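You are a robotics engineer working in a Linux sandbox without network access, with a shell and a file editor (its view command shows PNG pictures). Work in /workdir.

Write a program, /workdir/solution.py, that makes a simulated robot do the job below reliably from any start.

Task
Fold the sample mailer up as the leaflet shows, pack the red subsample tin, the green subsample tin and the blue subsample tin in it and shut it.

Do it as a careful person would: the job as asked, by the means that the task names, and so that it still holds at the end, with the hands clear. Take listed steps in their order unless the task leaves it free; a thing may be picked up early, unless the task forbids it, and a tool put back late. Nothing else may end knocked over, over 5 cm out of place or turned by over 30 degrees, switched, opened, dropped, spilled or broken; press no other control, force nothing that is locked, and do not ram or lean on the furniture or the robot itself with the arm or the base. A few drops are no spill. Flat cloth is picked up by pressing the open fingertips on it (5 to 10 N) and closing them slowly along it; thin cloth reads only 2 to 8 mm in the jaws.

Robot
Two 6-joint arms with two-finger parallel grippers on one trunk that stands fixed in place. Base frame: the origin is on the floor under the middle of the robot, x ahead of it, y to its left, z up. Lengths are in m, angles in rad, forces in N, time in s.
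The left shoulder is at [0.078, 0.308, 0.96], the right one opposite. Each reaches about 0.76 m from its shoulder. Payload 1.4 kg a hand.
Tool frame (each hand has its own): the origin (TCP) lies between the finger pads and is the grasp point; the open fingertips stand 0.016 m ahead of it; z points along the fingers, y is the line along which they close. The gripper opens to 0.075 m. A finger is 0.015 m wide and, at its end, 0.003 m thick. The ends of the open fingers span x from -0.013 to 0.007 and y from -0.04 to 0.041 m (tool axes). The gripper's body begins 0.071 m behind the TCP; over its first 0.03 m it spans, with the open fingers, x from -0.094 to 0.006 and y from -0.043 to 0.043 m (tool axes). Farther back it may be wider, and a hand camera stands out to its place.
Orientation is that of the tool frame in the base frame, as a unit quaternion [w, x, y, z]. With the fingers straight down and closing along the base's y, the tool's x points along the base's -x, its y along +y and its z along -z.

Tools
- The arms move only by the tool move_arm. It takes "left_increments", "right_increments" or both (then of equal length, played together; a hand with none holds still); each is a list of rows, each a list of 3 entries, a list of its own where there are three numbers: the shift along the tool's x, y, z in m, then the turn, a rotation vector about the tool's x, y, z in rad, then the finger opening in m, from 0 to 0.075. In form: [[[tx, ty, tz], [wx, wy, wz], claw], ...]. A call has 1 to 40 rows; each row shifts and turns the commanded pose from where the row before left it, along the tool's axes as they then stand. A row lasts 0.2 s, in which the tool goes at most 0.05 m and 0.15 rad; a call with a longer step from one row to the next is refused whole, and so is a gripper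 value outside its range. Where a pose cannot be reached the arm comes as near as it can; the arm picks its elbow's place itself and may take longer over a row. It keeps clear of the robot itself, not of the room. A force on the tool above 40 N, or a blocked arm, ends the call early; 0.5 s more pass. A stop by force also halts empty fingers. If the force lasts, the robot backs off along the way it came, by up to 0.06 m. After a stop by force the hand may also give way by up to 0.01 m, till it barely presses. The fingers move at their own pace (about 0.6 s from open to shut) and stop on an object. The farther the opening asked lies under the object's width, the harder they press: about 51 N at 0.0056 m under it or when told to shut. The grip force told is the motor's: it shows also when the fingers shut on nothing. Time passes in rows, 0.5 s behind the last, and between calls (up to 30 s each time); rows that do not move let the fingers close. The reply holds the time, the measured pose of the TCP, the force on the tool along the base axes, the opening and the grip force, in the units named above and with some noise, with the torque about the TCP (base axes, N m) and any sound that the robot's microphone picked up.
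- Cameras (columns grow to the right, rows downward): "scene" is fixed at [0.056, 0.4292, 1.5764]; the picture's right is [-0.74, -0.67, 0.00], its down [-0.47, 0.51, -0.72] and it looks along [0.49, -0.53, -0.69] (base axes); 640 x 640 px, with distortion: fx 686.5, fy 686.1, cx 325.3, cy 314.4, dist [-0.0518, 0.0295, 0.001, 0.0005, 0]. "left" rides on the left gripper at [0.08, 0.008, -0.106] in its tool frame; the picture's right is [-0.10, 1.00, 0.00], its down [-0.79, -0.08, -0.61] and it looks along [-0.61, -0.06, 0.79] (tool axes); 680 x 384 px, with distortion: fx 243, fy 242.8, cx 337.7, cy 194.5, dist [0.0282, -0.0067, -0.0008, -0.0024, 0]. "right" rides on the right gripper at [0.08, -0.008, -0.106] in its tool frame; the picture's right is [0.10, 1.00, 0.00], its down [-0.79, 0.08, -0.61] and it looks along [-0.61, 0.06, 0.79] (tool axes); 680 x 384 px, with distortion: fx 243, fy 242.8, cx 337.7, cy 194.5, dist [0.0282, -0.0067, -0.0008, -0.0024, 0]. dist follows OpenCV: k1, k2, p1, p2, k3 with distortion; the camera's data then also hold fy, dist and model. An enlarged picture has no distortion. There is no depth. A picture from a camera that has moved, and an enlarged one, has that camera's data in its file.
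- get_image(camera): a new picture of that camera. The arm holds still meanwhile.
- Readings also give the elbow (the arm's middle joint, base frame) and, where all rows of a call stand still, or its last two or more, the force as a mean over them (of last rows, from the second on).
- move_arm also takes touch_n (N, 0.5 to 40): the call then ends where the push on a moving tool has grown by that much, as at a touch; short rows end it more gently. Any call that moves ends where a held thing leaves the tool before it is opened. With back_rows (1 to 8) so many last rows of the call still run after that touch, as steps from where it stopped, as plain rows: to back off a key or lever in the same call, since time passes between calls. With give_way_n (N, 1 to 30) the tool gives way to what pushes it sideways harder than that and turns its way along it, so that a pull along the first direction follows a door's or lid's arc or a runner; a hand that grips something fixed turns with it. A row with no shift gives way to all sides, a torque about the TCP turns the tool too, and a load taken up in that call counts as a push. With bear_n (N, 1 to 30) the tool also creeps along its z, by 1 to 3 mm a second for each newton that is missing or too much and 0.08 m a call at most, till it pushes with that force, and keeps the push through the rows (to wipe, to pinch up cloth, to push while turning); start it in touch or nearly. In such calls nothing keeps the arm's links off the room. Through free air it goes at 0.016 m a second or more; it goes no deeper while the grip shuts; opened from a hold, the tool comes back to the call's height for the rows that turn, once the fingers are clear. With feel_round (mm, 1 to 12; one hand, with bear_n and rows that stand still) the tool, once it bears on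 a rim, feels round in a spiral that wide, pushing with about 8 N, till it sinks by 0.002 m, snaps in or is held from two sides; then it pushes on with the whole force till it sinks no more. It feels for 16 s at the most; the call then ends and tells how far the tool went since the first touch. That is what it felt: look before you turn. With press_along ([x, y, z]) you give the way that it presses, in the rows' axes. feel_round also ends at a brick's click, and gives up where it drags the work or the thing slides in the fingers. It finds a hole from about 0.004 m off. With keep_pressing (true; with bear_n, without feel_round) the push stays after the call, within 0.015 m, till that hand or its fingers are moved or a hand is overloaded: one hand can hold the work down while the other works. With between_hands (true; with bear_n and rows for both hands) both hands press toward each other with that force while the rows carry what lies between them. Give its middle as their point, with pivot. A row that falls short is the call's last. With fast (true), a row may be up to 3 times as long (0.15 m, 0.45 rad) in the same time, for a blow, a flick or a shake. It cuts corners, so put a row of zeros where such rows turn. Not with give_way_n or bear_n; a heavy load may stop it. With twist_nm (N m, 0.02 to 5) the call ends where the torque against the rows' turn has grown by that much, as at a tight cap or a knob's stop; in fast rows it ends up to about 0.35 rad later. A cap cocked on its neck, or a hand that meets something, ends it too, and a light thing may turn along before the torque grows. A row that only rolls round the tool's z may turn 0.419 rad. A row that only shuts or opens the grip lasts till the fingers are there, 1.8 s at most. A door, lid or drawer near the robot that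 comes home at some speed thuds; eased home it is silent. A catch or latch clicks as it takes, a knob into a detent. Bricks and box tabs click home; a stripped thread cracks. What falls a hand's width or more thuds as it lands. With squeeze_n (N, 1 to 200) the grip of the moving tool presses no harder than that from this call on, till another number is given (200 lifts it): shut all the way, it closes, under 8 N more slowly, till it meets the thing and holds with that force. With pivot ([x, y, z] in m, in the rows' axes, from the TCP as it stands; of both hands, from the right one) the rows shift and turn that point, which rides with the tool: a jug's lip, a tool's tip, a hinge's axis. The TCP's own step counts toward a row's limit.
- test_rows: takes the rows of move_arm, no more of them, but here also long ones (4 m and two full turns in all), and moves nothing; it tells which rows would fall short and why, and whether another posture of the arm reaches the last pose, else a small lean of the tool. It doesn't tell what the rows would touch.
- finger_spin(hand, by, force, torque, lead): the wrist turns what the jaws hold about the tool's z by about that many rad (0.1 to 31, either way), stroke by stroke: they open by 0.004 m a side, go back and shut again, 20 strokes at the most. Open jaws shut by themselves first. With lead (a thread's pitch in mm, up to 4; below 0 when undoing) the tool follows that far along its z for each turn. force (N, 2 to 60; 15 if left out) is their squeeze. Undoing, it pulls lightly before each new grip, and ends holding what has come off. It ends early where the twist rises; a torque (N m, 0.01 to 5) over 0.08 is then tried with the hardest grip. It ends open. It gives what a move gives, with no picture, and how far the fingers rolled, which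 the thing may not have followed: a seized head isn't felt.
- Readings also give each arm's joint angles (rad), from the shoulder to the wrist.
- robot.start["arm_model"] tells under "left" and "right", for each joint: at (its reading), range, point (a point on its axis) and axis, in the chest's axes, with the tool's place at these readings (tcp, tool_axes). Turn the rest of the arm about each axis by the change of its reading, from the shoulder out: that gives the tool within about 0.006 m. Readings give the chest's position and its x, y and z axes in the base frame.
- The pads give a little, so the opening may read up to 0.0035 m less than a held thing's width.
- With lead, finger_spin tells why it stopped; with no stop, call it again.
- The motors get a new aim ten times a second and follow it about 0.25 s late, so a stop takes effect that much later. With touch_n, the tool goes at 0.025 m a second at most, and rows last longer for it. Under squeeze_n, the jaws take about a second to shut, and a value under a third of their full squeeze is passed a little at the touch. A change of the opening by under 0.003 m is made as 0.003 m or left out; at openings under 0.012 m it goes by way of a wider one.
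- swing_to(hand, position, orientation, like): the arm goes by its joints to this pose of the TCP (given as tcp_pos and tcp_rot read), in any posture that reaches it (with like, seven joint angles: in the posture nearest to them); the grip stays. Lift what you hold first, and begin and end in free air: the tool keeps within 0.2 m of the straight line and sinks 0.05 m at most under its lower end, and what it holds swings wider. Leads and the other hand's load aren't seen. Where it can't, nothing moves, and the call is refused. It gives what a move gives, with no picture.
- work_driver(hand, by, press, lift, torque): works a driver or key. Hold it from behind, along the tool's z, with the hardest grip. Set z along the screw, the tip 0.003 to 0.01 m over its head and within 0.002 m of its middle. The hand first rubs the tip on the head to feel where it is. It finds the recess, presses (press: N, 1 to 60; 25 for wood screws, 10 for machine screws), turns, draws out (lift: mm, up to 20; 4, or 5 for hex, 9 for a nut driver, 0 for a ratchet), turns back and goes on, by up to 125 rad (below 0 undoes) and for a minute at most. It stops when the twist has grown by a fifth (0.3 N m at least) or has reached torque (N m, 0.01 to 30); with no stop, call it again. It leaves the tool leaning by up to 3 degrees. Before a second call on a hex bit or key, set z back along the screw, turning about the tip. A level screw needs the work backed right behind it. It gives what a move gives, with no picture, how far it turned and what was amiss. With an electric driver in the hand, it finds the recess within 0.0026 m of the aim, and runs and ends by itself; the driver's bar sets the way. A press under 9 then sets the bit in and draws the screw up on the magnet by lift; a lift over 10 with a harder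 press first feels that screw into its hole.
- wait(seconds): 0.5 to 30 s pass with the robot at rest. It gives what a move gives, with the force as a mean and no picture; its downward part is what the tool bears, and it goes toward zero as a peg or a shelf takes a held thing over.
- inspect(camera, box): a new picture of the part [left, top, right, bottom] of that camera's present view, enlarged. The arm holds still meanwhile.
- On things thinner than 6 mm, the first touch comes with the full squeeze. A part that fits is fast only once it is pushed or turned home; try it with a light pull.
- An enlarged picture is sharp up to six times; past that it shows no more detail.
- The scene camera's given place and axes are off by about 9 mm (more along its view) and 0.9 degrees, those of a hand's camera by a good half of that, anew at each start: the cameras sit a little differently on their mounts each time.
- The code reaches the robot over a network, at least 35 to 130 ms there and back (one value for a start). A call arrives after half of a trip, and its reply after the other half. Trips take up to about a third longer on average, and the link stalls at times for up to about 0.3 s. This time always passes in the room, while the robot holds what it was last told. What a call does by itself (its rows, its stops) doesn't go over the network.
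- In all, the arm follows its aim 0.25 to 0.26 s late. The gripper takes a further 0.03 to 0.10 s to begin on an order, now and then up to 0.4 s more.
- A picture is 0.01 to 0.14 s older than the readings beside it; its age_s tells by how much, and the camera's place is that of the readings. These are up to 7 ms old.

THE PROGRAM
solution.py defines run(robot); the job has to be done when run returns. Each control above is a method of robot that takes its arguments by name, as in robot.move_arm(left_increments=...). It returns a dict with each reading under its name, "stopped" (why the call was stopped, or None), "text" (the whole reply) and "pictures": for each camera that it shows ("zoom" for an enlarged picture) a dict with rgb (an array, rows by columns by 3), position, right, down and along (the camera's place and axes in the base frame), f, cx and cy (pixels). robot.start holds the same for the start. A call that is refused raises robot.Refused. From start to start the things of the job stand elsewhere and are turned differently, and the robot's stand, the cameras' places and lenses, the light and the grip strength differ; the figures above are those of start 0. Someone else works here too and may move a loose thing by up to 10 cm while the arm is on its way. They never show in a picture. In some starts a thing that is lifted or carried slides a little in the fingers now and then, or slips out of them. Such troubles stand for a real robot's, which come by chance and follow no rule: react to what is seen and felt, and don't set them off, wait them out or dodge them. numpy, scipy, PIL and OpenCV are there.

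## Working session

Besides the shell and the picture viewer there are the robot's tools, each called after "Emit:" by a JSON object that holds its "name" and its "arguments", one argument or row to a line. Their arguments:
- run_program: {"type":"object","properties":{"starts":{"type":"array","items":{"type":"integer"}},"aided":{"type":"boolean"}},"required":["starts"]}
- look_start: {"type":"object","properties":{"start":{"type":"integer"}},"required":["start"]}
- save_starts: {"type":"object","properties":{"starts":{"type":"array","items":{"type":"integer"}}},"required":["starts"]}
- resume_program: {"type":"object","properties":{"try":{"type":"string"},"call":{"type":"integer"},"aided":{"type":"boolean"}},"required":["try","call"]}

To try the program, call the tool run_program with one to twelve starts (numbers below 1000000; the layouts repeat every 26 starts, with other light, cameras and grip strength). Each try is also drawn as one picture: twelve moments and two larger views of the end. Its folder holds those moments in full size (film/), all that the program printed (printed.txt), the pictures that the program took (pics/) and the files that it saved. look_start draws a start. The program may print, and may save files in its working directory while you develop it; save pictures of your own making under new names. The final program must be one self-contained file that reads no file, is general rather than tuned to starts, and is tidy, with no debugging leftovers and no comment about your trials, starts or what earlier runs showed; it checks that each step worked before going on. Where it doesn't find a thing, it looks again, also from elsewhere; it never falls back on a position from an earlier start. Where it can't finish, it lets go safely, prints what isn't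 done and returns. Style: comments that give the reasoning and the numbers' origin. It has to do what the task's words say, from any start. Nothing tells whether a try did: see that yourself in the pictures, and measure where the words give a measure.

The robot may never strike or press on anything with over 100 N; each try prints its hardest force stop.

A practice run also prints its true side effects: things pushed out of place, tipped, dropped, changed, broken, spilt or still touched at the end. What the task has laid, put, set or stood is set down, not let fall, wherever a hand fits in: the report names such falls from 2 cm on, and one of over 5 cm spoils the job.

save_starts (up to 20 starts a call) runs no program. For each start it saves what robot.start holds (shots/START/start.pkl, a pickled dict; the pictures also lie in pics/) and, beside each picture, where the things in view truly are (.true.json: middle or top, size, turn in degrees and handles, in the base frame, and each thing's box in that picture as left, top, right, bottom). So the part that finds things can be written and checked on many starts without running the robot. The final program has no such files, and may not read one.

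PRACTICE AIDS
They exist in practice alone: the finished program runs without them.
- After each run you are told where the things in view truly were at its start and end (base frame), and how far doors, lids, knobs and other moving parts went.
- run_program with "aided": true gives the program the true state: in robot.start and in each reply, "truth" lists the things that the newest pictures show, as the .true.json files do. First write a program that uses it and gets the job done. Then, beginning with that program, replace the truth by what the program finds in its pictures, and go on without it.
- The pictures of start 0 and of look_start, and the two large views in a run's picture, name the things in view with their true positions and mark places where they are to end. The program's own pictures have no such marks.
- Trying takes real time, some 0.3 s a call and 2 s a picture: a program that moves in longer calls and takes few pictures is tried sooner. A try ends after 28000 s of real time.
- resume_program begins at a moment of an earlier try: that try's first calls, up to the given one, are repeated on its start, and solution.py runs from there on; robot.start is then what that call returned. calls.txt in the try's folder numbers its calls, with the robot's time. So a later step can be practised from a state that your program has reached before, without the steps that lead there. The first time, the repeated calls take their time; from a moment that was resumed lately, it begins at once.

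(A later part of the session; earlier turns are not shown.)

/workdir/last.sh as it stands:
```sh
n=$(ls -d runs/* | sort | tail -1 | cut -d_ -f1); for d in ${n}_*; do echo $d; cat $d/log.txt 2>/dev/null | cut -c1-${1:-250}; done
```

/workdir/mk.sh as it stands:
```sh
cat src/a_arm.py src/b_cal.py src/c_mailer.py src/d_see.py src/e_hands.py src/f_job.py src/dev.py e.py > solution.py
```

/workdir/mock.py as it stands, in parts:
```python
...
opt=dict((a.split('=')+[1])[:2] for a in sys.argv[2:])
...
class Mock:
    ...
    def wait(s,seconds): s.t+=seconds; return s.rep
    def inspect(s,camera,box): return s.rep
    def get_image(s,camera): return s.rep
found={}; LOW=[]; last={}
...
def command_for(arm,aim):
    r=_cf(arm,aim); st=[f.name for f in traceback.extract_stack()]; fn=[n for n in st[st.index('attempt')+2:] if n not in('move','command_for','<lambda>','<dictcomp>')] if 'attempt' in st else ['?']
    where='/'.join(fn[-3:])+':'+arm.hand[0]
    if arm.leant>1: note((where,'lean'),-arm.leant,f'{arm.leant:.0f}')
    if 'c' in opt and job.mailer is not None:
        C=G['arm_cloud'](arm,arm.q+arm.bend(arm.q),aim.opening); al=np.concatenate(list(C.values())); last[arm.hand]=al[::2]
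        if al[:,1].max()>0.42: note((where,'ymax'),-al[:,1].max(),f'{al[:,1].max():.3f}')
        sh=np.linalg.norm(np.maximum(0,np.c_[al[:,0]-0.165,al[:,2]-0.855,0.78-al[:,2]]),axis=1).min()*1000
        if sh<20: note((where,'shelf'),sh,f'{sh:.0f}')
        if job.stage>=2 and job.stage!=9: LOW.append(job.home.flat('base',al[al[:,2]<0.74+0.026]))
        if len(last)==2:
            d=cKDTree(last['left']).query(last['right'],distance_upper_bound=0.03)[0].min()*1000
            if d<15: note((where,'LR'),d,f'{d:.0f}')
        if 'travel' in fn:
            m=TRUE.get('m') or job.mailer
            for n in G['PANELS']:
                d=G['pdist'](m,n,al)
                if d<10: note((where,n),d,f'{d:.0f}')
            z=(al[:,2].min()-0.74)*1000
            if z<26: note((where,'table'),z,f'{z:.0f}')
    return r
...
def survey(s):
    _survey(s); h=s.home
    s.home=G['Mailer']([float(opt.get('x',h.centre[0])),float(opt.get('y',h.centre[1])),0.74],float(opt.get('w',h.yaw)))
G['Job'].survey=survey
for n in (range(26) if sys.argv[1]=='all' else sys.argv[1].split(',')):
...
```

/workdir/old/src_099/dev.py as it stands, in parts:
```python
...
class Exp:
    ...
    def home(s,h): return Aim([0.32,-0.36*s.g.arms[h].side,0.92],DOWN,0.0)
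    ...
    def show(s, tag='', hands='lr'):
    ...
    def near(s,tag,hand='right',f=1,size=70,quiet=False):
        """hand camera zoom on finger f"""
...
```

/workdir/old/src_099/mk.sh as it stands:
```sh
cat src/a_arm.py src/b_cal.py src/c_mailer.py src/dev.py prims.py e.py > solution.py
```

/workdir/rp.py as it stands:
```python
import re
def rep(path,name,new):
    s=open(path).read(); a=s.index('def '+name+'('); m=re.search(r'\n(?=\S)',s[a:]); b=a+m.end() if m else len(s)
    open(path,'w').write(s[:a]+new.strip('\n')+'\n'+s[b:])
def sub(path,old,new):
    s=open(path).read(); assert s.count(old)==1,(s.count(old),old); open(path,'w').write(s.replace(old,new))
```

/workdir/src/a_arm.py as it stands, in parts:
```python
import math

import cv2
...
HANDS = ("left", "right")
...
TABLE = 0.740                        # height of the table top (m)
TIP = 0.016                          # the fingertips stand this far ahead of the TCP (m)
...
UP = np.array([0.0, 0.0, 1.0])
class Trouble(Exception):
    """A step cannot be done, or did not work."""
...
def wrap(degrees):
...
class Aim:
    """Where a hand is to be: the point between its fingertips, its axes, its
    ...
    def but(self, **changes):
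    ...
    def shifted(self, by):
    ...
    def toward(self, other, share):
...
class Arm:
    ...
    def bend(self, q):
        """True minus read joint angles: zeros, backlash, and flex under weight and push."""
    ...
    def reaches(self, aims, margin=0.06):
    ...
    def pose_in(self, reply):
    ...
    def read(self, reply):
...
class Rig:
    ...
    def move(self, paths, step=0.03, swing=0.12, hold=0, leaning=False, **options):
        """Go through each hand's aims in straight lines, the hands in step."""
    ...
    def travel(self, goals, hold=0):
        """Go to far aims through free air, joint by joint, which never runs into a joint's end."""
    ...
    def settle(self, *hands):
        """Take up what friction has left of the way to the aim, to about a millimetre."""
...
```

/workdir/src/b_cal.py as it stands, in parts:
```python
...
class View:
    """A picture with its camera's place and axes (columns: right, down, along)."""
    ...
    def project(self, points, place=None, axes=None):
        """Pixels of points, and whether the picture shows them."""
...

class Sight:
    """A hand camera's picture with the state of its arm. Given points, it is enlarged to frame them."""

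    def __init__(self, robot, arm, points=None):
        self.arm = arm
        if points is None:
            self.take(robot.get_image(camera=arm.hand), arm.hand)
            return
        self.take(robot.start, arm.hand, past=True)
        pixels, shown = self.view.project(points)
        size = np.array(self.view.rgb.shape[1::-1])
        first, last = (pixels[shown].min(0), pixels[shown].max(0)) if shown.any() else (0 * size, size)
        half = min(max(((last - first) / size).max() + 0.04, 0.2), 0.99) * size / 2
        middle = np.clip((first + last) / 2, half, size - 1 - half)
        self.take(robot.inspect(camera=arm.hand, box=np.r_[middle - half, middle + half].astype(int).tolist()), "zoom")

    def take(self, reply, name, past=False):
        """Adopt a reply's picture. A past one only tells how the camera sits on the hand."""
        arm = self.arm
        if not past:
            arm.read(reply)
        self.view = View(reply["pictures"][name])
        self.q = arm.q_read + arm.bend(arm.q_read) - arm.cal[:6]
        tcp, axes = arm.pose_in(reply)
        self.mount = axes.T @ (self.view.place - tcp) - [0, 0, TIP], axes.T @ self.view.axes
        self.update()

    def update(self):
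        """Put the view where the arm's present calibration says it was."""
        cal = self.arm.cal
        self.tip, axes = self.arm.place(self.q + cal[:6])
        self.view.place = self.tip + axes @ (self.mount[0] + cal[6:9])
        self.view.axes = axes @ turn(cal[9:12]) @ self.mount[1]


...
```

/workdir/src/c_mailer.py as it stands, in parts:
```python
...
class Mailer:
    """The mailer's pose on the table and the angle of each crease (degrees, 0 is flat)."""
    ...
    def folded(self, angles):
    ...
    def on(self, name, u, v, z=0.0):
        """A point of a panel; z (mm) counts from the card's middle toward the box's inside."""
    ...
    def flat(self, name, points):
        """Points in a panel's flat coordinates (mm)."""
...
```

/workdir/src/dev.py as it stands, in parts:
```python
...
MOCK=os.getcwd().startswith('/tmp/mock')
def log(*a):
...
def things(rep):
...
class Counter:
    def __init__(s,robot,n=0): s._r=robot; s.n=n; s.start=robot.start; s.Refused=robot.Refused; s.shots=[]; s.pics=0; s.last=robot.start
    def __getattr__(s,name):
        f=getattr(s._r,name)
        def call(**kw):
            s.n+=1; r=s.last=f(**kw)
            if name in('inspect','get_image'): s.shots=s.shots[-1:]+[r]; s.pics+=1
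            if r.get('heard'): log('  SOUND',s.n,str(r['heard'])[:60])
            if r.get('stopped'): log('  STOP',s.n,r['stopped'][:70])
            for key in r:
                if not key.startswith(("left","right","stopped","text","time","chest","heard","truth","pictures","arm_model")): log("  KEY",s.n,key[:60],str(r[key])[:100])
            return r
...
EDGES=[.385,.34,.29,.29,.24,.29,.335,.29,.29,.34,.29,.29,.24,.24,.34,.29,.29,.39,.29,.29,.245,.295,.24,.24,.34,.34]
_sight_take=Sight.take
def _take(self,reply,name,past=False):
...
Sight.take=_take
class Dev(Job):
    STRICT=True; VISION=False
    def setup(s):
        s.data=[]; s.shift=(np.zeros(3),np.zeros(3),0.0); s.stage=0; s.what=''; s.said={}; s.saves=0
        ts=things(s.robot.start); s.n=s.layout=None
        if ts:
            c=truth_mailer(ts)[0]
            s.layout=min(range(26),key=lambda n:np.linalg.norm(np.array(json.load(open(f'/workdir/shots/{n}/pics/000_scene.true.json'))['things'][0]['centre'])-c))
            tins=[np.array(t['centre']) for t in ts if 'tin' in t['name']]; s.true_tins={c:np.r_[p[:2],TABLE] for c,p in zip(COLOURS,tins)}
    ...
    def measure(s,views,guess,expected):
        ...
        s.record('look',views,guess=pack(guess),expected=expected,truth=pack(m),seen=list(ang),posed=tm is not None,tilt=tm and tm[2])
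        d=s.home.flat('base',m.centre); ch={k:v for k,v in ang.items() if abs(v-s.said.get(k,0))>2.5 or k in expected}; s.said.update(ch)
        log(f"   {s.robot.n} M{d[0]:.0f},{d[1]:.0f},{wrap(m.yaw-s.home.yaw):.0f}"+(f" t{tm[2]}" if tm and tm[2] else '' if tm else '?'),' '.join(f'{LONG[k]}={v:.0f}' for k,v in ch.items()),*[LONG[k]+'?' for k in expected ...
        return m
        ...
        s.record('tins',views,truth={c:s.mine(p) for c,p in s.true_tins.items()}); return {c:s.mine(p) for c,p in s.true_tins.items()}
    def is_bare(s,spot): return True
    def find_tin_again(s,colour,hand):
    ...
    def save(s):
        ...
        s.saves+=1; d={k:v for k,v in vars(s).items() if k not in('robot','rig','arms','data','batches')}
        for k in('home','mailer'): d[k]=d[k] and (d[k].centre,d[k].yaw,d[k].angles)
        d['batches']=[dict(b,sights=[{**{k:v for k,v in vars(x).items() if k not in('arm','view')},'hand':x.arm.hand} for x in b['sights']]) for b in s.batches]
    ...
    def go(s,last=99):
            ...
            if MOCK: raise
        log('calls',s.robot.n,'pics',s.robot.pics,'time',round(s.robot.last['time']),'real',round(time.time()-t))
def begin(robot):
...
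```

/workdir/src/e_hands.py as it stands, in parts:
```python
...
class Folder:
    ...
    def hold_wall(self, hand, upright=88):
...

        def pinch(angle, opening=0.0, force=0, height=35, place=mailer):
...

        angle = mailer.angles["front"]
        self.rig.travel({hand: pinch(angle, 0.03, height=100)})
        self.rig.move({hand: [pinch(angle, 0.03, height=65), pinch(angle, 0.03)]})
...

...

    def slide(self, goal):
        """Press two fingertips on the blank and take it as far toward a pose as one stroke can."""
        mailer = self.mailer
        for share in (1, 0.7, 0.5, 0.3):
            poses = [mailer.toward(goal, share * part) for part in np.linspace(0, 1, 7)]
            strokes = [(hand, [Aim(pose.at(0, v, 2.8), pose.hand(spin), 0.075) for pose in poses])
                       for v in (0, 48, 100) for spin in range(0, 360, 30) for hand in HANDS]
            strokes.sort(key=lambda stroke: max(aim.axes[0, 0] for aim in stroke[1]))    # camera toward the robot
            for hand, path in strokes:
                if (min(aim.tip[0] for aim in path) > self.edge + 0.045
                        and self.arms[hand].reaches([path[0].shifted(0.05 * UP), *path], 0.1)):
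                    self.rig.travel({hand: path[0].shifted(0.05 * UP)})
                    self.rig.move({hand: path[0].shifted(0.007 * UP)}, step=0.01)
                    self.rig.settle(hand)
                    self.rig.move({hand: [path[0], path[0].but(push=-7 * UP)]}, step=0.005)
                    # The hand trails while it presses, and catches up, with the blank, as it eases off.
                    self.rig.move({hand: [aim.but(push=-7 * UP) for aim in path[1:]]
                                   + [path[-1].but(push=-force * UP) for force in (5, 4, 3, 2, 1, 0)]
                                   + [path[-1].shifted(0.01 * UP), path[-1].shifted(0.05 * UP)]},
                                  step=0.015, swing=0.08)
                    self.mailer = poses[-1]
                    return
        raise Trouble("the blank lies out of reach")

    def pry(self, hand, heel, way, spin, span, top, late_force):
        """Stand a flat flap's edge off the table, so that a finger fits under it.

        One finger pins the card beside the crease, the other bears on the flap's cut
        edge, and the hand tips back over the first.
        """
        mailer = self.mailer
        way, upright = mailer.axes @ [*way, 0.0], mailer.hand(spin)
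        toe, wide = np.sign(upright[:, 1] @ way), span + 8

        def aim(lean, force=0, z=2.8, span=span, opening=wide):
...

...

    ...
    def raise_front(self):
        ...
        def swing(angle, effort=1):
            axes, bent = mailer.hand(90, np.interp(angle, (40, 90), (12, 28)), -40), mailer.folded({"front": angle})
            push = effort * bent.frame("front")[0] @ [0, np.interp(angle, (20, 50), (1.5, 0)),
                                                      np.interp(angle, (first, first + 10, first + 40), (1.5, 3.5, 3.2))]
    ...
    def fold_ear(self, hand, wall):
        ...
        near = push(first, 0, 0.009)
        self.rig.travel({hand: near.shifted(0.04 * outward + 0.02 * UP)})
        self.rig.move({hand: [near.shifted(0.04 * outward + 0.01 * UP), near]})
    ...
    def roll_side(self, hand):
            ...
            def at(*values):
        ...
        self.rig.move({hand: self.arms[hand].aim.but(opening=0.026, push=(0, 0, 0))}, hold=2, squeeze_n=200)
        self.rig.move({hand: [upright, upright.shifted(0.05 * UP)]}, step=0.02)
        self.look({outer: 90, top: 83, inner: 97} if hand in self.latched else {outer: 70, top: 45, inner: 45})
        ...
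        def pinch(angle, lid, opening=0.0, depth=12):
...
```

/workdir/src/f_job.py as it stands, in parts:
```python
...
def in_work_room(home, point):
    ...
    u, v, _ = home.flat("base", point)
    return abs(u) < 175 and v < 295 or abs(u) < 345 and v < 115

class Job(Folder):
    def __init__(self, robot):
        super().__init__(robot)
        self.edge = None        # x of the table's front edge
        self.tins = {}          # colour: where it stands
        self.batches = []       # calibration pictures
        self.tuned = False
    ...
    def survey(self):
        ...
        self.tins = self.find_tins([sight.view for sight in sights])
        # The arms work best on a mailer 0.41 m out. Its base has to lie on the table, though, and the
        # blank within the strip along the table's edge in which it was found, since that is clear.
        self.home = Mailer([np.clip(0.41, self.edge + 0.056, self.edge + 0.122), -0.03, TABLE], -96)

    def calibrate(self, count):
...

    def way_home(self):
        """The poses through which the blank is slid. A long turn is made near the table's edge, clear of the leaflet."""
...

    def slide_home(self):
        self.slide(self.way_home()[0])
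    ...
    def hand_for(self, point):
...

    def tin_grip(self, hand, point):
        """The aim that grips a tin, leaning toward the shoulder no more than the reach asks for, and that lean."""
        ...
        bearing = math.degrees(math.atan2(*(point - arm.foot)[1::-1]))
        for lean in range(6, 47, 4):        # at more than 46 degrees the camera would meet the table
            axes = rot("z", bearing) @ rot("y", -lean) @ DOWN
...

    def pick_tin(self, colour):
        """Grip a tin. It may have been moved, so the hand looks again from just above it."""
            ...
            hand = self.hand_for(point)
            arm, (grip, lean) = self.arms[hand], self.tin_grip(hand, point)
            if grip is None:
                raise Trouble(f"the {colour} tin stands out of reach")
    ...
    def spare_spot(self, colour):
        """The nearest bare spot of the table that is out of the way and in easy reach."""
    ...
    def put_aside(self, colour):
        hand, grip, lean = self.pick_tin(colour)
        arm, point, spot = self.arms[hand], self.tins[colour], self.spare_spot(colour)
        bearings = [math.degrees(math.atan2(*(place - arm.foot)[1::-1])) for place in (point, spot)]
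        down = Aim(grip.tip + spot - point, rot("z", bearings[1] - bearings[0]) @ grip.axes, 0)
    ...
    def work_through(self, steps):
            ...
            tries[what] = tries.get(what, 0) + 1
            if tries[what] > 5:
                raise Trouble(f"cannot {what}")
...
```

```bash
cd /workdir && python3 - <<'EOF'
from rp import sub
p='src/f_job.py'
sub(p,'''        # The arms work best on a mailer 0.41 m out. Its base has to lie on the table, though, and the
        # blank within the strip along the table's edge in which it was found, since that is clear.
        self.home = Mailer([np.clip(0.41, self.edge + 0.056, self.edge + 0.122), -0.03, TABLE], -96)
''','''        # The arms work best on a mailer 0.41 m out, but its base has to lie on the table.
        self.home = Mailer([max(0.41, self.edge + 0.058), -0.03, TABLE], -96 if self.edge < 0.36 else -92)
        # While it is flat, it may have to stay nearer, for the leaflet.
        for nearer in np.arange(0, 0.04, 0.005):
            self.flat_home = Mailer(self.home.centre - [nearer, 0, 0], self.home.yaw)
            if all(self.is_bare(self.flat_home.at(u, v, 0)) for u, v in ((-70, 255), (0, 268), (70, 255))):
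                break
''')
sub(p,"        self.edge = None        # x of the table's front edge\n","        self.edge = None        # x of the table's front edge\n        self.flat_home = None   # where the blank is to lie\n")
s=open(p).read()
a=s.index('    def way_home'); b=s.index('    def slide_home')
s=s[:a]+s[a:b].replace('self.home','self.flat_home')+s[b:]
s=s.replace("or abs(u) < 345 and v < 115","or abs(u) < 335 and v < 125")
s=s.replace("    def tin_grip(self, hand, point):","    def tin_grip(self, hand, point, least=6):").replace("for lean in range(6, 47, 4):        #","for lean in range(least, 47, 4):    #")
s=s.replace("    def pick_tin(self, colour):","    def pick_tin(self, colour, least_lean=6):").replace("self.arms[hand], self.tin_grip(hand, point)\n","self.arms[hand], self.tin_grip(hand, point, least_lean)\n")
s=s.replace('''        hand, grip, lean = self.pick_tin(colour)
        arm, point, spot = self.arms[hand], self.tins[colour], self.spare_spot(colour)
''','''        spot = self.spare_spot(colour)
        hand, grip, _ = self.pick_tin(colour, self.tin_grip(self.hand_for(spot), spot)[1])
        arm, point = self.arms[hand], self.tins[colour]
''').replace("< 0.57\n","< 0.56\n")
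open(p,'w').write(s)
p='src/e_hands.py'
sub(p,'''            axes, bent = mailer.hand(90, np.interp(angle, (40, 90), (12, 28)), -40), mailer.folded({"front": angle})
''','''            bent = mailer.folded({"front": angle})
            room = bent.on("front", 40, -109.3)[0] - 0.215      # between the hand's camera and the robot's shelf
            axes = mailer.hand(90, np.interp(angle, (40, 90), (12, 28)), -np.interp(room, (0.04, 0.085), (20, 40)))
''')
sub(p,"pinch(angle, 0.03, height=100)","pinch(angle, 0.03, height=85)")
p='src/dev.py'
sub(p,"    def is_bare(s,spot): return True","    def is_bare(s,spot): return spot[0]<{13:.645,20:.665,4:.685,12:.68,22:.67,23:.68}.get(s.layout,1)")
s=open(p).read().replace("('home','mailer')","('home','flat_home','mailer')").replace("d=s.home.flat('base',m.centre);","h=s.flat_home if s.stage<4 and s.flat_home else s.home; d=h.flat('base',m.centre);").replace("wrap(m.yaw-s.home.yaw)","wrap(m.yaw-h.yaw)"); open(p,'w').write(s)
p='mock.py'
sub(p,"    where='/'.join(fn[-3:])","    where=st[st.index('attempt')+2][:10]+'>'+'/'.join(fn[-2:])")
sub(p,"float(opt.get('w',h.yaw)))","float(opt.get('w',h.yaw)))\n    if 'x' in opt or 'y' in opt or 'w' in opt: s.flat_home=s.home")
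EOF
sh mk.sh; (python3 mock.py 13 c > /tmp/a.txt; ) & (cd /workdir; python3 mock.py 15 c ) ; wait; cat /tmp/a.txt
```

```text
15 ok calls 497 time 802 rows 2420 pics 96
    raise_fron>raise_front:r shelf 4
    raise_fron>raise_front/crank:r shelf 8, LR 13
    fold_ear>hold_wall/travel:l front 5, left front ear 7
    fold_ear>fold_ear/travel:r right wing 9
    roll_side>stand_back/travel:l tuck 9
    roll_side>stand_back/travel:r tuck 4
13 ok calls 521 time 845 rows 2576 pics 100
    put_aside>put_aside:l shelf 18
    crack_back>crack_back:r shelf 18
    raise_fron>raise_front:r shelf 16
    raise_fron>raise_front/crank:r LR 12
    raise_back>raise_back:r shelf 13, lean 3
    fold_ear>hold_wall/travel:l front 5, left front ear 8, shelf 7
    fold_ear>fold_ear/hold_wall:l shelf 8
    fold_ear>fold_ear/travel:r right wing 9
    roll_side>stand_back/travel:l tuck 9
    roll_side>stand_back/travel:r tuck 4
    pack>pack/pick_tin:l shelf 18
```

```bash
cd /workdir && python3 - <<'EOF'
from rp import sub
p='src/e_hands.py'
sub(p,"- 0.215  ","- 0.225  ")
sub(p,"pinch(angle, 0.03, height=85)}","pinch(angle, 0.03, height=80).shifted(0.035 * UP)}")
sub(p,"[upright, upright.shifted(0.05 * UP)]}","[upright, upright.shifted(0.035 * UP), upright.shifted(mailer.axes @ [side * 0.08, -0.02, 0.06])]}")
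sub(p,"self.rig.travel({hand: near.shifted(0.04 * outward + 0.02 * UP)})","self.rig.travel({hand: near.shifted(0.07 * outward + 0.02 * UP)})")
EOF
sh mk.sh; (python3 mock.py all last=1 > /tmp/a.txt; ) & (cd /workdir; python3 mock.py 15 c ) ; wait; cat /tmp/a.txt
```

```text
15 ok calls 493 time 801 rows 2428 pics 96
    raise_fron>raise_front:r shelf 13
    raise_fron>raise_front/crank:r LR 13
0 ok calls 35 time 59 rows 202 pics 4
1 ok calls 49 time 88 rows 316 pics 8
2 ok calls 35 time 59 rows 203 pics 4
3 ok calls 26 time 43 rows 150 pics 4
4 ok calls 44 time 70 rows 231 pics 4
5 ok calls 35 time 60 rows 209 pics 4
6 ok calls 35 time 58 rows 198 pics 4
7 ok calls 35 time 62 rows 215 pics 4
8 ok calls 58 time 97 rows 334 pics 8
9 ok calls 56 time 105 rows 385 pics 10
10 ok calls 49 time 86 rows 305 pics 8
11 ok calls 26 time 44 rows 155 pics 4
12 ok calls 40 time 70 rows 252 pics 8
13 ok calls 49 time 84 rows 296 pics 8
14 ok calls 19 time 32 rows 109 pics 2
15 ok calls 26 time 43 rows 151 pics 4
16 ok calls 58 time 108 rows 388 pics 8
17 put the red tin aside : the red tin stands out of reach ['put_aside', 'pick_tin']
18 ok calls 59 time 104 rows 369 pics 8
19 ok calls 49 time 86 rows 308 pics 8
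20 ok calls 50 time 90 rows 324 pics 8
21 ok calls 35 time 58 rows 195 pics 4
22 ok calls 35 time 56 rows 188 pics 4
23 ok calls 44 time 73 rows 244 pics 4
24 ok calls 26 time 46 rows 162 pics 4
25 ok calls 35 time 58 rows 195 pics 4
```

Emit:
{"name": "run_program", "arguments": {
  "starts": [15,16,0],
  "aided": true
}}

```text
start 15: the program crashed; ended at 3 s after 2 calls; force stops 0; side effects: none; picture: runs/100_start15/film.png
truly, at the start (base frame, m): sample mailer middle [0.427, -0.042, 0.741], turned -97.0 degrees; subsample tin middle [0.498, 0.216, 0.749], turned -120.0 degrees; sample mailer inside top [0.431, -0.042, 0.743], turned -97.0 degrees; subsample tin middle [0.609, 0.157, 0.749], turned -179.0 degrees; subsample tin middle [0.563, -0.313, 0.749], turned -100.0 degrees; sample mailer left front ear middle [0.361, 0.079, 0.741], turned to -0.0 degrees (shut 90.0, open 0.0); sample mailer left inner wall middle [0.448, 0.144, 0.741], turned to -0.0 degrees (shut 90.0, open 0.0); sample mailer left wall top middle [0.445, 0.112, 0.741], turned to -0.0 degrees (shut 90.0, open 0.0); sample mailer left outer wall middle [0.441, 0.08, 0.741], turned to -0.0 degrees (shut 90.0, open 0.0); sample mailer right front ear middle [0.336, -0.144, 0.741], turned to -0.0 degrees (shut 90.0, open 0.0); sample mailer front wall middle [0.347, -0.032, 0.741], turned to 0.0 degrees (shut 90.0, open 0.0); sample mailer right outer wall middle [0.413, -0.163, 0.741], turned to -0.0 degrees (shut 90.0, open 0.0); sample mailer left back ear middle [0.518, 0.061, 0.741], turned to 0.0 degrees (shut 90.0, open 0.0); sample mailer right wall top middle [0.409, -0.195, 0.741], turned to -0.0 degrees (shut 90.0, open 0.0); sample mailer right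 inner wall middle [0.406, -0.227, 0.741], turned to -0.0 degrees (shut 90.0, open 0.0); sample mailer right back ear middle [0.493, -0.162, 0.741], turned to 0.0 degrees (shut 90.0, open 0.0)
truly, at the end (base frame, m): sample mailer middle [0.427, -0.042, 0.741], turned -97.0 degrees; subsample tin middle [0.498, 0.216, 0.749], turned -120.0 degrees; sample mailer inside top [0.431, -0.042, 0.743], turned -97.0 degrees; subsample tin middle [0.609, 0.157, 0.749], turned -179.0 degrees; subsample tin middle [0.563, -0.313, 0.749], turned -100.0 degrees; sample mailer right inner wall middle [0.406, -0.227, 0.741], turned to -0.0 degrees (shut 90.0, open 0.0); sample mailer right wall top middle [0.409, -0.195, 0.741], turned to -0.0 degrees (shut 90.0, open 0.0); sample mailer right outer wall middle [0.413, -0.163, 0.741], turned to -0.0 degrees (shut 90.0, open 0.0); sample mailer right front ear middle [0.336, -0.144, 0.741], turned to -0.0 degrees (shut 90.0, open 0.0); sample mailer left inner wall middle [0.448, 0.144, 0.741], turned to -0.0 degrees (shut 90.0, open 0.0); sample mailer left front ear middle [0.361, 0.079, 0.741], turned to -0.0 degrees (shut 90.0, open 0.0); sample mailer left wall top middle [0.445, 0.112, 0.741], turned to -0.0 degrees (shut 90.0, open 0.0); sample mailer left outer wall middle [0.441, 0.08, 0.741], turned to -0.0 degrees (shut 90.0, open 0.0); sample mailer right back ear middle [0.493, -0.162, 0.741], turned to 0.0 degrees (shut 90.0, open 0.0); sample mailer front wall middle [0.347, -0.032, 0.741], turned to 0.0 degrees (shut 90.0, open 0.0); sample mailer left back ear middle [0.518, 0.061, 0.741], turned to 0.0 degrees (shut 90.0, open 0.0)
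truly, parts that move: sample mailer left front ear turns from 90 (shut) to 0 (open) degrees: -0 at the start, -0 to -0 on the way, -0 at the end; sample mailer left inner wall turns from 90 (shut) to 0 (open) degrees: -0 at the start, -0 to -0 on the way, -0 at the end; sample mailer left wall top turns from 90 (shut) to 0 (open) degrees: -0 at the start, -0 to -0 on the way, -0 at the end; sample mailer left outer wall turns from 90 (shut) to 0 (open) degrees: -0 at the start, -0 to -0 on the way, -0 at the end; sample mailer right front ear turns from 90 (shut) to 0 (open) degrees: -0 at the start, -0 to -0 on the way, -0 at the end; sample mailer front wall turns from 90 (shut) to 0 (open) degrees: 0 at the start, 0 to 0 on the way, 0 at the end; sample mailer right outer wall turns from 90 (shut) to 0 (open) degrees: -0 at the start, -0 to -0 on the way, -0 at the end; sample mailer left back ear turns from 90 (shut) to 0 (open) degrees: 0 at the start, 0 to 0 on the way, 0 at the end
Traceback (most recent call last):
  File "solution.py", line 1720, in run
    begin(robot).go()
    ~~~~~~~~~~~~~~~^^
  File "solution.py", line 1699, in go
    for s.stage,steps in list(enumerate(s.stages()))[s.stage:last+1]: s.work_through(steps)
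                                                                      ~~~~~~~~~~~~~~^^^^^^^
  File "solution.py", line 1576, in work_through
    self.attempt(what, move)
    ~~~~~~~~~~~~^^^^^^^^^^^^
  File "solution.py", line 1688, in attempt
    try: move()
         ~~~~^^
  File "solution.py", line 1525, in <lambda>
    return what, done, lambda: move(*arguments)
                               ~~~~^^^^^^^^^^^^
  File "solution.py", line 1356, in survey
    sights = [Sight(self.robot, arm) for arm in self.arms.values()]
              ~~~~~^^^^^^^^^^^^^^^^^
  File "solution.py", line 489, in __init__
    self.take(robot.get_image(camera=arm.hand), arm.hand)
    ~~~~~~~~~^^^^^^^^^^^^^^^^^^^^^^^^^^^^^^^^^^^^^^^^^^^^
  File "solution.py", line 1624, in _take
    _sight_take(self,reply,name,past); self.view.index=getattr(Counter,'now',None) and Counter.now.pics-1; self.view.truth=things(reply)
    ~~~~~~~~~~~^^^^^^^^^^^^^^^^^^^^^^
  File "solution.py", line 503, in take
    arm.read(reply)
    ~~~~~~~~^^^^^^^
  File "solution.py", line 198, in read
    self.read_pose = self.pose_in(reply)
                     ~~~~~~~~~~~~^^^^^^^
  File "solution.py", line 194, in pose_in
    w, x, y, z = reply[self.hand + "_tcp_rot"]
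                 ~~~~~^^^^^^^^^^^^^^^^^^^^^^^^
KeyError: 'left_tcp_rot'

start 16: the program crashed; ended at 3 s after 2 calls; force stops 0; side effects: none; picture: runs/100_start16/film.png
truly, at the start (base frame, m): sample mailer middle [0.463, -0.223, 0.741], turned 165.0 degrees; subsample tin middle [0.456, 0.127, 0.749], turned -116.0 degrees; sample mailer inside top [0.462, -0.227, 0.743], turned 165.0 degrees; subsample tin middle [0.514, -0.038, 0.749], turned -82.0 degrees; subsample tin middle [0.654, -0.468, 0.749], turned 108.0 degrees; sample mailer right back ear middle [0.333, -0.27, 0.741], turned to 0.0 degrees (shut 90.0, open 0.0); sample mailer right lid wing middle [0.321, -0.35, 0.741], turned to 0.0 degrees (shut 90.0, open 0.0); sample mailer right wall top middle [0.313, -0.183, 0.741], turned to -0.0 degrees (shut 90.0, open 0.0); sample mailer right inner wall middle [0.283, -0.174, 0.741], turned to -0.0 degrees (shut 90.0, open 0.0); sample mailer right outer wall middle [0.344, -0.191, 0.741], turned to -0.0 degrees (shut 90.0, open 0.0); sample mailer right front ear middle [0.375, -0.118, 0.741], turned to -0.0 degrees (shut 90.0, open 0.0); sample mailer back wall middle [0.441, -0.301, 0.741], turned to -0.0 degrees (shut 90.0, open 0.0); sample mailer lid middle [0.421, -0.377, 0.741], turned to -0.0 degrees (shut 90.0, open 0.0); sample mailer tuck flap middle [0.401, -0.45, 0.741], turned to -0.0 degrees (shut 90.0, open 0.0); sample mailer front wall middle [0.484, -0.146, 0.741], turned to 0.0 degrees (shut 90.0, open 0.0); sample mailer left lid wing middle [0.52, -0.405, 0.741], turned to 0.0 degrees (shut 90.0, open 0.0)
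truly, at the end (base frame, m): sample mailer middle [0.463, -0.223, 0.741], turned 165.0 degrees; subsample tin middle [0.456, 0.127, 0.749], turned -116.0 degrees; sample mailer inside top [0.462, -0.227, 0.743], turned 165.0 degrees; subsample tin middle [0.514, -0.038, 0.749], turned -82.0 degrees; subsample tin middle [0.654, -0.468, 0.749], turned 108.0 degrees; sample mailer right back ear middle [0.333, -0.27, 0.741], turned to 0.0 degrees (shut 90.0, open 0.0); sample mailer right outer wall middle [0.344, -0.191, 0.741], turned to -0.0 degrees (shut 90.0, open 0.0); sample mailer right wall top middle [0.313, -0.183, 0.741], turned to -0.0 degrees (shut 90.0, open 0.0); sample mailer back wall middle [0.441, -0.301, 0.741], turned to -0.0 degrees (shut 90.0, open 0.0); sample mailer right lid wing middle [0.321, -0.35, 0.741], turned to 0.0 degrees (shut 90.0, open 0.0); sample mailer right inner wall middle [0.283, -0.174, 0.741], turned to -0.0 degrees (shut 90.0, open 0.0); sample mailer right front ear middle [0.375, -0.118, 0.741], turned to -0.0 degrees (shut 90.0, open 0.0); sample mailer lid middle [0.421, -0.377, 0.741], turned to -0.0 degrees (shut 90.0, open 0.0); sample mailer front wall middle [0.484, -0.146, 0.741], turned to 0.0 degrees (shut 90.0, open 0.0); sample mailer tuck flap middle [0.401, -0.45, 0.741], turned to -0.0 degrees (shut 90.0, open 0.0); sample mailer left back ear middle [0.55, -0.329, 0.741], turned to 0.0 degrees (shut 90.0, open 0.0)
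truly, parts that move: sample mailer right back ear turns from 90 (shut) to 0 (open) degrees: 0 at the start, 0 to 0 on the way, 0 at the end; sample mailer right lid wing turns from 90 (shut) to 0 (open) degrees: 0 at the start, 0 to 0 on the way, 0 at the end; sample mailer right wall top turns from 90 (shut) to 0 (open) degrees: -0 at the start, -0 to -0 on the way, -0 at the end; sample mailer right inner wall turns from 90 (shut) to 0 (open) degrees: -0 at the start, -0 to -0 on the way, -0 at the end; sample mailer right outer wall turns from 90 (shut) to 0 (open) degrees: -0 at the start, -0 to -0 on the way, -0 at the end; sample mailer right front ear turns from 90 (shut) to 0 (open) degrees: -0 at the start, -0 to -0 on the way, -0 at the end; sample mailer back wall turns from 90 (shut) to 0 (open) degrees: -0 at the start, -0 to -0 on the way, -0 at the end; sample mailer lid turns from 90 (shut) to 0 (open) degrees: -0 at the start, -0 to -0 on the way, -0 at the end
Traceback (most recent call last):
  File "solution.py", line 1720, in run
    begin(robot).go()
    ~~~~~~~~~~~~~~~^^
  File "solution.py", line 1699, in go
    for s.stage,steps in list(enumerate(s.stages()))[s.stage:last+1]: s.work_through(steps)
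                                                                      ~~~~~~~~~~~~~~^^^^^^^
  File "solution.py", line 1576, in work_through
    self.attempt(what, move)
    ~~~~~~~~~~~~^^^^^^^^^^^^
  File "solution.py", line 1688, in attempt
    try: move()
         ~~~~^^
  File "solution.py", line 1525, in <lambda>
    return what, done, lambda: move(*arguments)
                               ~~~~^^^^^^^^^^^^
  File "solution.py", line 1356, in survey
    sights = [Sight(self.robot, arm) for arm in self.arms.values()]
              ~~~~~^^^^^^^^^^^^^^^^^
  File "solution.py", line 489, in __init__
    self.take(robot.get_image(camera=arm.hand), arm.hand)
    ~~~~~~~~~^^^^^^^^^^^^^^^^^^^^^^^^^^^^^^^^^^^^^^^^^^^^
  File "solution.py", line 1624, in _take
    _sight_take(self,reply,name,past); self.view.index=getattr(Counter,'now',None) and Counter.now.pics-1; self.view.truth=things(reply)
    ~~~~~~~~~~~^^^^^^^^^^^^^^^^^^^^^^
  File "solution.py", line 503, in take
    arm.read(reply)
    ~~~~~~~~^^^^^^^
  File "solution.py", line 198, in read
    self.read_pose = self.pose_in(reply)
                     ~~~~~~~~~~~~^^^^^^^
  File "solution.py", line 194, in pose_in
    w, x, y, z = reply[self.hand + "_tcp_rot"]
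                 ~~~~~^^^^^^^^^^^^^^^^^^^^^^^^
KeyError: 'left_tcp_rot'

start 0: the program crashed; ended at 3 s after 2 calls; force stops 0; side effects: none; picture: runs/100_start0/film.png
truly, at the start (base frame, m): sample mailer middle [0.474, -0.143, 0.741], turned -88.0 degrees; subsample tin middle [0.545, 0.081, 0.749], turned 179.0 degrees; sample mailer inside top [0.478, -0.143, 0.743], turned -88.0 degrees; subsample tin middle [0.511, 0.187, 0.749], turned 0.0 degrees; subsample tin middle [0.594, -0.366, 0.749], turned 173.0 degrees; sample mailer right front ear middle [0.398, -0.258, 0.741], turned to -0.0 degrees (shut 90.0, open 0.0); sample mailer front wall middle [0.394, -0.146, 0.741], turned to -0.0 degrees (shut 90.0, open 0.0); sample mailer right outer wall middle [0.477, -0.266, 0.741], turned to -0.0 degrees (shut 90.0, open 0.0); sample mailer right wall top middle [0.478, -0.298, 0.741], turned to -0.0 degrees (shut 90.0, open 0.0); sample mailer right inner wall middle [0.479, -0.33, 0.741], turned to 0.0 degrees (shut 90.0, open 0.0); sample mailer left front ear middle [0.392, -0.033, 0.741], turned to -0.0 degrees (shut 90.0, open 0.0); sample mailer right back ear middle [0.556, -0.253, 0.741], turned to 0.0 degrees (shut 90.0, open 0.0); sample mailer back wall middle [0.555, -0.141, 0.741], turned to -0.0 degrees (shut 90.0, open 0.0); sample mailer left outer wall middle [0.47, -0.021, 0.741], turned to -0.0 degrees (shut 90.0, open 0.0); sample mailer left wall top middle [0.469, 0.012, 0.741], turned to -0.0 degrees (shut 90.0, open 0.0); sample mailer left back ear middle [0.55, -0.029, 0.741], turned to 0.0 degrees (shut 90.0, open 0.0)
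truly, at the end (base frame, m): sample mailer middle [0.474, -0.143, 0.741], turned -88.0 degrees; subsample tin middle [0.545, 0.081, 0.749], turned 179.0 degrees; sample mailer inside top [0.478, -0.143, 0.743], turned -88.0 degrees; subsample tin middle [0.511, 0.187, 0.749], turned 0.0 degrees; subsample tin middle [0.594, -0.366, 0.749], turned 173.0 degrees; sample mailer right front ear middle [0.398, -0.258, 0.741], turned to -0.0 degrees (shut 90.0, open 0.0); sample mailer front wall middle [0.394, -0.146, 0.741], turned to -0.0 degrees (shut 90.0, open 0.0); sample mailer right outer wall middle [0.477, -0.266, 0.741], turned to -0.0 degrees (shut 90.0, open 0.0); sample mailer right wall top middle [0.478, -0.298, 0.741], turned to -0.0 degrees (shut 90.0, open 0.0); sample mailer right inner wall middle [0.479, -0.33, 0.741], turned to 0.0 degrees (shut 90.0, open 0.0); sample mailer left inner wall middle [0.469, 0.043, 0.741], turned to -0.0 degrees (shut 90.0, open 0.0); sample mailer right back ear middle [0.556, -0.253, 0.741], turned to 0.0 degrees (shut 90.0, open 0.0); sample mailer left wall top middle [0.469, 0.012, 0.741], turned to -0.0 degrees (shut 90.0, open 0.0); sample mailer left front ear middle [0.392, -0.033, 0.741], turned to -0.0 degrees (shut 90.0, open 0.0); sample mailer back wall middle [0.555, -0.141, 0.741], turned to -0.0 degrees (shut 90.0, open 0.0); sample mailer left outer wall middle [0.47, -0.021, 0.741], turned to -0.0 degrees (shut 90.0, open 0.0)
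truly, parts that move: sample mailer right front ear turns from 90 (shut) to 0 (open) degrees: -0 at the start, -0 to -0 on the way, -0 at the end; sample mailer front wall turns from 90 (shut) to 0 (open) degrees: -0 at the start, -0 to -0 on the way, -0 at the end; sample mailer right outer wall turns from 90 (shut) to 0 (open) degrees: -0 at the start, -0 to -0 on the way, -0 at the end; sample mailer right wall top turns from 90 (shut) to 0 (open) degrees: -0 at the start, -0 to -0 on the way, -0 at the end; sample mailer right inner wall turns from 90 (shut) to 0 (open) degrees: 0 at the start, 0 to 0 on the way, 0 at the end; sample mailer left front ear turns from 90 (shut) to 0 (open) degrees: -0 at the start, -0 to -0 on the way, -0 at the end; sample mailer right back ear turns from 90 (shut) to 0 (open) degrees: 0 at the start, 0 to 0 on the way, 0 at the end; sample mailer back wall turns from 90 (shut) to 0 (open) degrees: -0 at the start, -0 to -0 on the way, -0 at the end
Traceback (most recent call last):
  File "solution.py", line 1720, in run
    begin(robot).go()
    ~~~~~~~~~~~~~~~^^
  File "solution.py", line 1699, in go
    for s.stage,steps in list(enumerate(s.stages()))[s.stage:last+1]: s.work_through(steps)
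                                                                      ~~~~~~~~~~~~~~^^^^^^^
  File "solution.py", line 1576, in work_through
    self.attempt(what, move)
    ~~~~~~~~~~~~^^^^^^^^^^^^
  File "solution.py", line 1688, in attempt
    try: move()
         ~~~~^^
  File "solution.py", line 1525, in <lambda>
    return what, done, lambda: move(*arguments)
                               ~~~~^^^^^^^^^^^^
  File "solution.py", line 1356, in survey
    sights = [Sight(self.robot, arm) for arm in self.arms.values()]
              ~~~~~^^^^^^^^^^^^^^^^^
  File "solution.py", line 489, in __init__
    self.take(robot.get_image(camera=arm.hand), arm.hand)
    ~~~~~~~~~^^^^^^^^^^^^^^^^^^^^^^^^^^^^^^^^^^^^^^^^^^^^
  File "solution.py", line 1624, in _take
    _sight_take(self,reply,name,past); self.view.index=getattr(Counter,'now',None) and Counter.now.pics-1; self.view.truth=things(reply)
    ~~~~~~~~~~~^^^^^^^^^^^^^^^^^^^^^^
  File "solution.py", line 503, in take
    arm.read(reply)
    ~~~~~~~~^^^^^^^
  File "solution.py", line 198, in read
    self.read_pose = self.pose_in(reply)
                     ~~~~~~~~~~~~^^^^^^^
  File "solution.py", line 194, in pose_in
    w, x, y, z = reply[self.hand + "_tcp_rot"]
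                 ~~~~~^^^^^^^^^^^^^^^^^^^^^^^^
KeyError: 'left_tcp_rot'
```

```bash
cd /workdir && python3 - <<'EOF'
from rp import sub
p='src/b_cal.py'; s=open(p).read()
a=s.index('class Sight:'); b=s.index('    def update(self):')
s=s[:a]+'''class Sight:
    """A hand camera's picture with the state of its arm. Given points, it is enlarged to frame them."""

    def __init__(self, robot, arm, points=None):
        self.arm, self.q = arm, arm.q_read + arm.bend(arm.q_read) - arm.cal[:6]
        if points is None:
            self.adopt(robot.get_image(camera=arm.hand)["pictures"][arm.hand], *arm.read_pose)
            return
        # The first picture tells how the camera sits on the hand, and so where the points will show.
        self.adopt(robot.start["pictures"][arm.hand], *arm.pose_in(robot.start))
        pixels, shown = self.view.project(points)
        size = np.array(self.view.rgb.shape[1::-1])
        first, last = (pixels[shown].min(0), pixels[shown].max(0)) if shown.any() else (0 * size, size)
        half = np.clip(((last - first) / size).max() + 0.04, 0.2, 0.99) * size / 2
        middle = np.clip((first + last) / 2, half, size - 1 - half)
        reply = robot.inspect(camera=arm.hand, box=np.r_[middle - half, middle + half].astype(int).tolist())
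        self.adopt(reply["pictures"]["zoom"], *arm.read_pose)

    def adopt(self, picture, tcp, axes):
        self.view = View(picture)
        self.mount = axes.T @ (self.view.place - tcp) - [0, 0, TIP], axes.T @ self.view.axes
        self.update()

'''+s[b:]
open(p,'w').write(s)
p='src/dev.py'; s=open(p).read()
a=s.index('_sight_take='); b=s.index('class Dev')
s=s[:a]+'''_adopt=Sight.adopt
def _take(self,*a):
    _adopt(self,*a); r=getattr(Counter,'now',None)
    if r and r.shots: self.view.index=r.pics-1; self.view.truth=things(r.shots[-1])
Sight.adopt=_take
'''+s[b:]
s=s.replace("STRICT=True","STRICT=False").replace("""        log('calls',s.robot.n,'pics',s.robot.pics,'time',round(s.robot.last['time'])""","""        except Exception:
            log('CRASH',traceback.format_exc()[-700:])
            if MOCK: raise
        log('calls',s.robot.n,'pics',s.robot.pics,'time',round(s.robot.clock)""").replace("s.last=robot.start\n","s.last=robot.start; s.clock=0\n").replace("s.n+=1; r=s.last=f(**kw)","s.n+=1; r=s.last=f(**kw); s.clock=r.get('time',s.clock)")
open(p,'w').write(s)
p='mock.py'
sub(p,"""    def inspect(s,camera,box): return s.rep
    def get_image(s,camera): return s.rep""","""    def inspect(s,camera,box): return dict(pictures={'zoom':s.start['pictures'][camera]},truth=s.start['truth'])
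    def get_image(s,camera): return dict(pictures={camera:s.start['pictures'][camera]},truth=s.start['truth'])""")
sub('src/f_job.py',"if tries[what] > 5:","if tries[what] > 4:")
EOF
sh mk.sh; python3 mock.py 15
```

```text
15 ok calls 493 time 801 rows 2428 pics 96
```

Emit:
{"name": "run_program", "arguments": {
  "starts": [16],
  "aided": true
}}

```text
start 16: the program ran to its end; ended at 190 s after 104 calls; force stops 0; side effects: none; picture: runs/101_start16/film.png
truly, at the start (base frame, m): sample mailer middle [0.463, -0.223, 0.741], turned 165.0 degrees; subsample tin middle [0.456, 0.127, 0.749], turned -116.0 degrees; sample mailer inside top [0.462, -0.227, 0.743], turned 165.0 degrees; subsample tin middle [0.514, -0.038, 0.749], turned -82.0 degrees; subsample tin middle [0.654, -0.468, 0.749], turned 108.0 degrees; sample mailer right back ear middle [0.333, -0.27, 0.741], turned to 0.0 degrees (shut 90.0, open 0.0); sample mailer right lid wing middle [0.321, -0.35, 0.741], turned to 0.0 degrees (shut 90.0, open 0.0); sample mailer right wall top middle [0.313, -0.183, 0.741], turned to -0.0 degrees (shut 90.0, open 0.0); sample mailer right inner wall middle [0.283, -0.174, 0.741], turned to -0.0 degrees (shut 90.0, open 0.0); sample mailer right outer wall middle [0.344, -0.191, 0.741], turned to -0.0 degrees (shut 90.0, open 0.0); sample mailer right front ear middle [0.375, -0.118, 0.741], turned to -0.0 degrees (shut 90.0, open 0.0); sample mailer back wall middle [0.441, -0.301, 0.741], turned to -0.0 degrees (shut 90.0, open 0.0); sample mailer lid middle [0.421, -0.377, 0.741], turned to -0.0 degrees (shut 90.0, open 0.0); sample mailer tuck flap middle [0.401, -0.45, 0.741], turned to -0.0 degrees (shut 90.0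, open 0.0); sample mailer front wall middle [0.484, -0.146, 0.741], turned to 0.0 degrees (shut 90.0, open 0.0); sample mailer left lid wing middle [0.52, -0.405, 0.741], turned to 0.0 degrees (shut 90.0, open 0.0)
truly, at the end (base frame, m): sample mailer middle [0.448, -0.011, 0.742], turned -171.0 degrees; subsample tin middle [0.599, 0.217, 0.749], turned -100.0 degrees; sample mailer inside top [0.449, -0.014, 0.743], turned -171.0 degrees; subsample tin middle [0.545, -0.487, 0.749], turned -134.0 degrees; subsample tin middle [0.381, -0.523, 0.749], turned 89.0 degrees; sample mailer right lid wing middle [0.373, -0.185, 0.742], turned to 0.0 degrees (shut 90.0, open 0.0); sample mailer tuck flap middle [0.487, -0.242, 0.742], turned to -0.0 degrees (shut 90.0, open 0.0); sample mailer lid middle [0.474, -0.168, 0.742], turned to -0.0 degrees (shut 90.0, open 0.0); sample mailer front wall middle [0.435, 0.069, 0.742], turned to 0.2 degrees (shut 90.0, open 0.0); sample mailer right back ear middle [0.35, -0.107, 0.742], turned to 0.1 degrees (shut 90.0, open 0.0); sample mailer right front ear middle [0.324, 0.049, 0.742], turned to 0.0 degrees (shut 90.0, open 0.0); sample mailer back wall middle [0.461, -0.09, 0.742], turned to 0.0 degrees (shut 90.0, open 0.0); sample mailer left front ear middle [0.546, 0.086, 0.742], turned to 0.0 degrees (shut 90.0, open 0.0); sample mailer right outer wall middle [0.327, -0.031, 0.742], turned to 0.0 degrees (shut 90.0, open 0.0); sample mailer right wall top middle [0.295, -0.036, 0.742], turned to 0.0 degrees (shut 90.0, open 0.0); sample mailer left lid wing middle [0.576, -0.151, 0.742], turned to 0.0 degrees (shut 90.0, open 0.0)
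truly, parts that move: sample mailer right back ear turns from 90 (shut) to 0 (open) degrees: 0 at the start, 0 to 0.1 on the way, 0.1 at the end; sample mailer right lid wing turns from 90 (shut) to 0 (open) degrees: 0 at the start, 0 to 0 on the way, 0 at the end; sample mailer right wall top turns from 90 (shut) to 0 (open) degrees: -0 at the start, -0 to -0 on the way, 0 at the end; sample mailer right inner wall turns from 90 (shut) to 0 (open) degrees: -0 at the start, -0 to -0 on the way, 0 at the end; sample mailer right outer wall turns from 90 (shut) to 0 (open) degrees: -0 at the start, -0 to -0 on the way, 0 at the end; sample mailer right front ear turns from 90 (shut) to 0 (open) degrees: -0 at the start, -0 to -0 on the way, 0 at the end; sample mailer back wall turns from 90 (shut) to 0 (open) degrees: -0 at the start, -0.1 to -0 on the way, 0 at the end; sample mailer lid turns from 90 (shut) to 0 (open) degrees: -0 at the start, -0 to 0.1 on the way, -0 at the end
```

```bash
cd /workdir; sh last.sh
```

```text
runs/101_start16
0 find the mailer and the tins
  KEY 2 taken 
  KEY 3 taken 
  KEY 6 taken 
  KEY 8 taken 
  KEY 10 taken 
  KEY 12 taken 
  KEY 15 taken 
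  KEY 17 taken 
  KEY 19 taken 
  KEY 21 taken 
   cal [-9.9  3.4] 0.16 miss 0.3 0.3 0.5 0.4 0.5 0.6 1.0 0.7
22 put the red tin aside
  KEY 27 taken 
   tin [0. 0.] 0
  KEY 37 taken 
   tin [-2.  1.] 0
38 put the green tin aside
  KEY 42 taken 
   tin [0. 0.] 0
  KEY 52 taken 
   tin [-14.  -3.] 0
53 put the blue tin aside
  KEY 57 taken 
   tin [0. 0.] 0
  KEY 67 taken 
   tin [2. 0.] 0
68 slide the blank within reach
  KEY 76 1.74 times; it has an f, cx and cy of its own 
  KEY 77 1.79 times; it has an f, cx and cy of its own 
   77 M-24,49,-93 
77 slide the blank within reach
  KEY 85 1.82 times; it has an f, cx and cy of its own 
  KEY 86 1.68 times; it has an f, cx and cy of its own 
   86 M-26,30,-80 
86 slide the blank within reach
  KEY 94 1.82 times; it has an f, cx and cy of its own 
  KEY 95 1.68 times; it has an f, cx and cy of its own 
   95 M-25,29,-79 
95 slide the blank within reach
  KEY 103 1.82 times; it has an f, cx and cy of its own 
  KEY 104 1.69 times; it has an f, cx and cy of its own 
   104 M-25,25,-75 
GIVEN UP cannot slide the blank within reach
calls 104 pics 24 time 190 real 110
```

```bash
cd /workdir && python3 - <<'EOF'
from rp import sub
p='src/e_hands.py'; s=open(p).read()
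a=s.index('    def slide(self'); b=s.index('    def pry(self')
s=s[:a]+'''    def slide(self, goal):
        """Press the open fingertips on the blank and take it as far toward a pose as one stroke can."""
        mailer = self.mailer
        strokes = []
        for share, v, spin, hand in itertools.product((1, 0.6, 0.3), (48, 0, 100), range(0, 360, 30), HANDS):
            end = mailer.toward(goal, share)
            first = Aim(mailer.at(0, v, 2.8), mailer.hand(spin), 0.075)
            turning = [Aim(end.at(0, v, 2.8), mailer.toward(end, part).hand(spin), 0.075) for part in np.linspace(0, 1, 7)]
            cost = 10 * (1 - share) + (v != 48) + max(aim.axes[0, 0] for aim in turning)    # camera toward the robot
            if min(first.tip[0], turning[0].tip[0]) > self.edge + 0.045:
                strokes.append((cost, hand, first, turning, end))
        for _, hand, first, turning, end in sorted(strokes, key=lambda stroke: stroke[0]):
            if self.arms[hand].reaches([first.shifted(0.05 * UP), first, *turning], 0.1):
                break
        else:
            raise Trouble("the blank lies out of reach")

        def pressing(aim, *forces):
            return [aim.but(push=-force * UP) for force in forces]

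        self.rig.travel({hand: first.shifted(0.05 * UP)})
        self.rig.move({hand: first.shifted(0.007 * UP)}, step=0.01)
        self.rig.settle(hand)
        self.rig.move({hand: pressing(first, 0, 5)}, step=0.005)
        # The hand trails while it presses, and catches up, with the blank, as it eases off.
        self.rig.move({hand: pressing(turning[0], 5, 4, 3, 2, 1.5, 1, 1)}, step=0.02)
        # Only under a firm push do both fingertips bear, so that the blank turns with them.
        self.rig.move({hand: pressing(turning[0], 18) + [aim.but(push=-18 * UP) for aim in turning[1:]]
                       + pressing(turning[-1], 0) + [turning[-1].shifted(height * UP) for height in (0.01, 0.05)]},
                      swing=0.1)
        self.mailer = end

'''+s[b:]
open(p,'w').write(s)
sub('src/a_arm.py','import math\n','import itertools\nimport math\n')
sub('src/dev.py','"pictures","arm_model")):','"pictures","arm_model","taken")) and "times;" not in key:')
EOF
sh mk.sh; python3 mock.py 16,9,18,20,19,10,1,7 last=1
```

```text
16 ok calls 61 time 117 rows 427 pics 8
9 ok calls 61 time 121 rows 450 pics 10
18 ok calls 62 time 113 rows 405 pics 8
20 ok calls 53 time 101 rows 369 pics 8
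19 ok calls 52 time 96 rows 349 pics 8
10 ok calls 52 time 96 rows 347 pics 8
1 ok calls 52 time 102 rows 380 pics 8
7 ok calls 36 time 64 rows 225 pics 4
```

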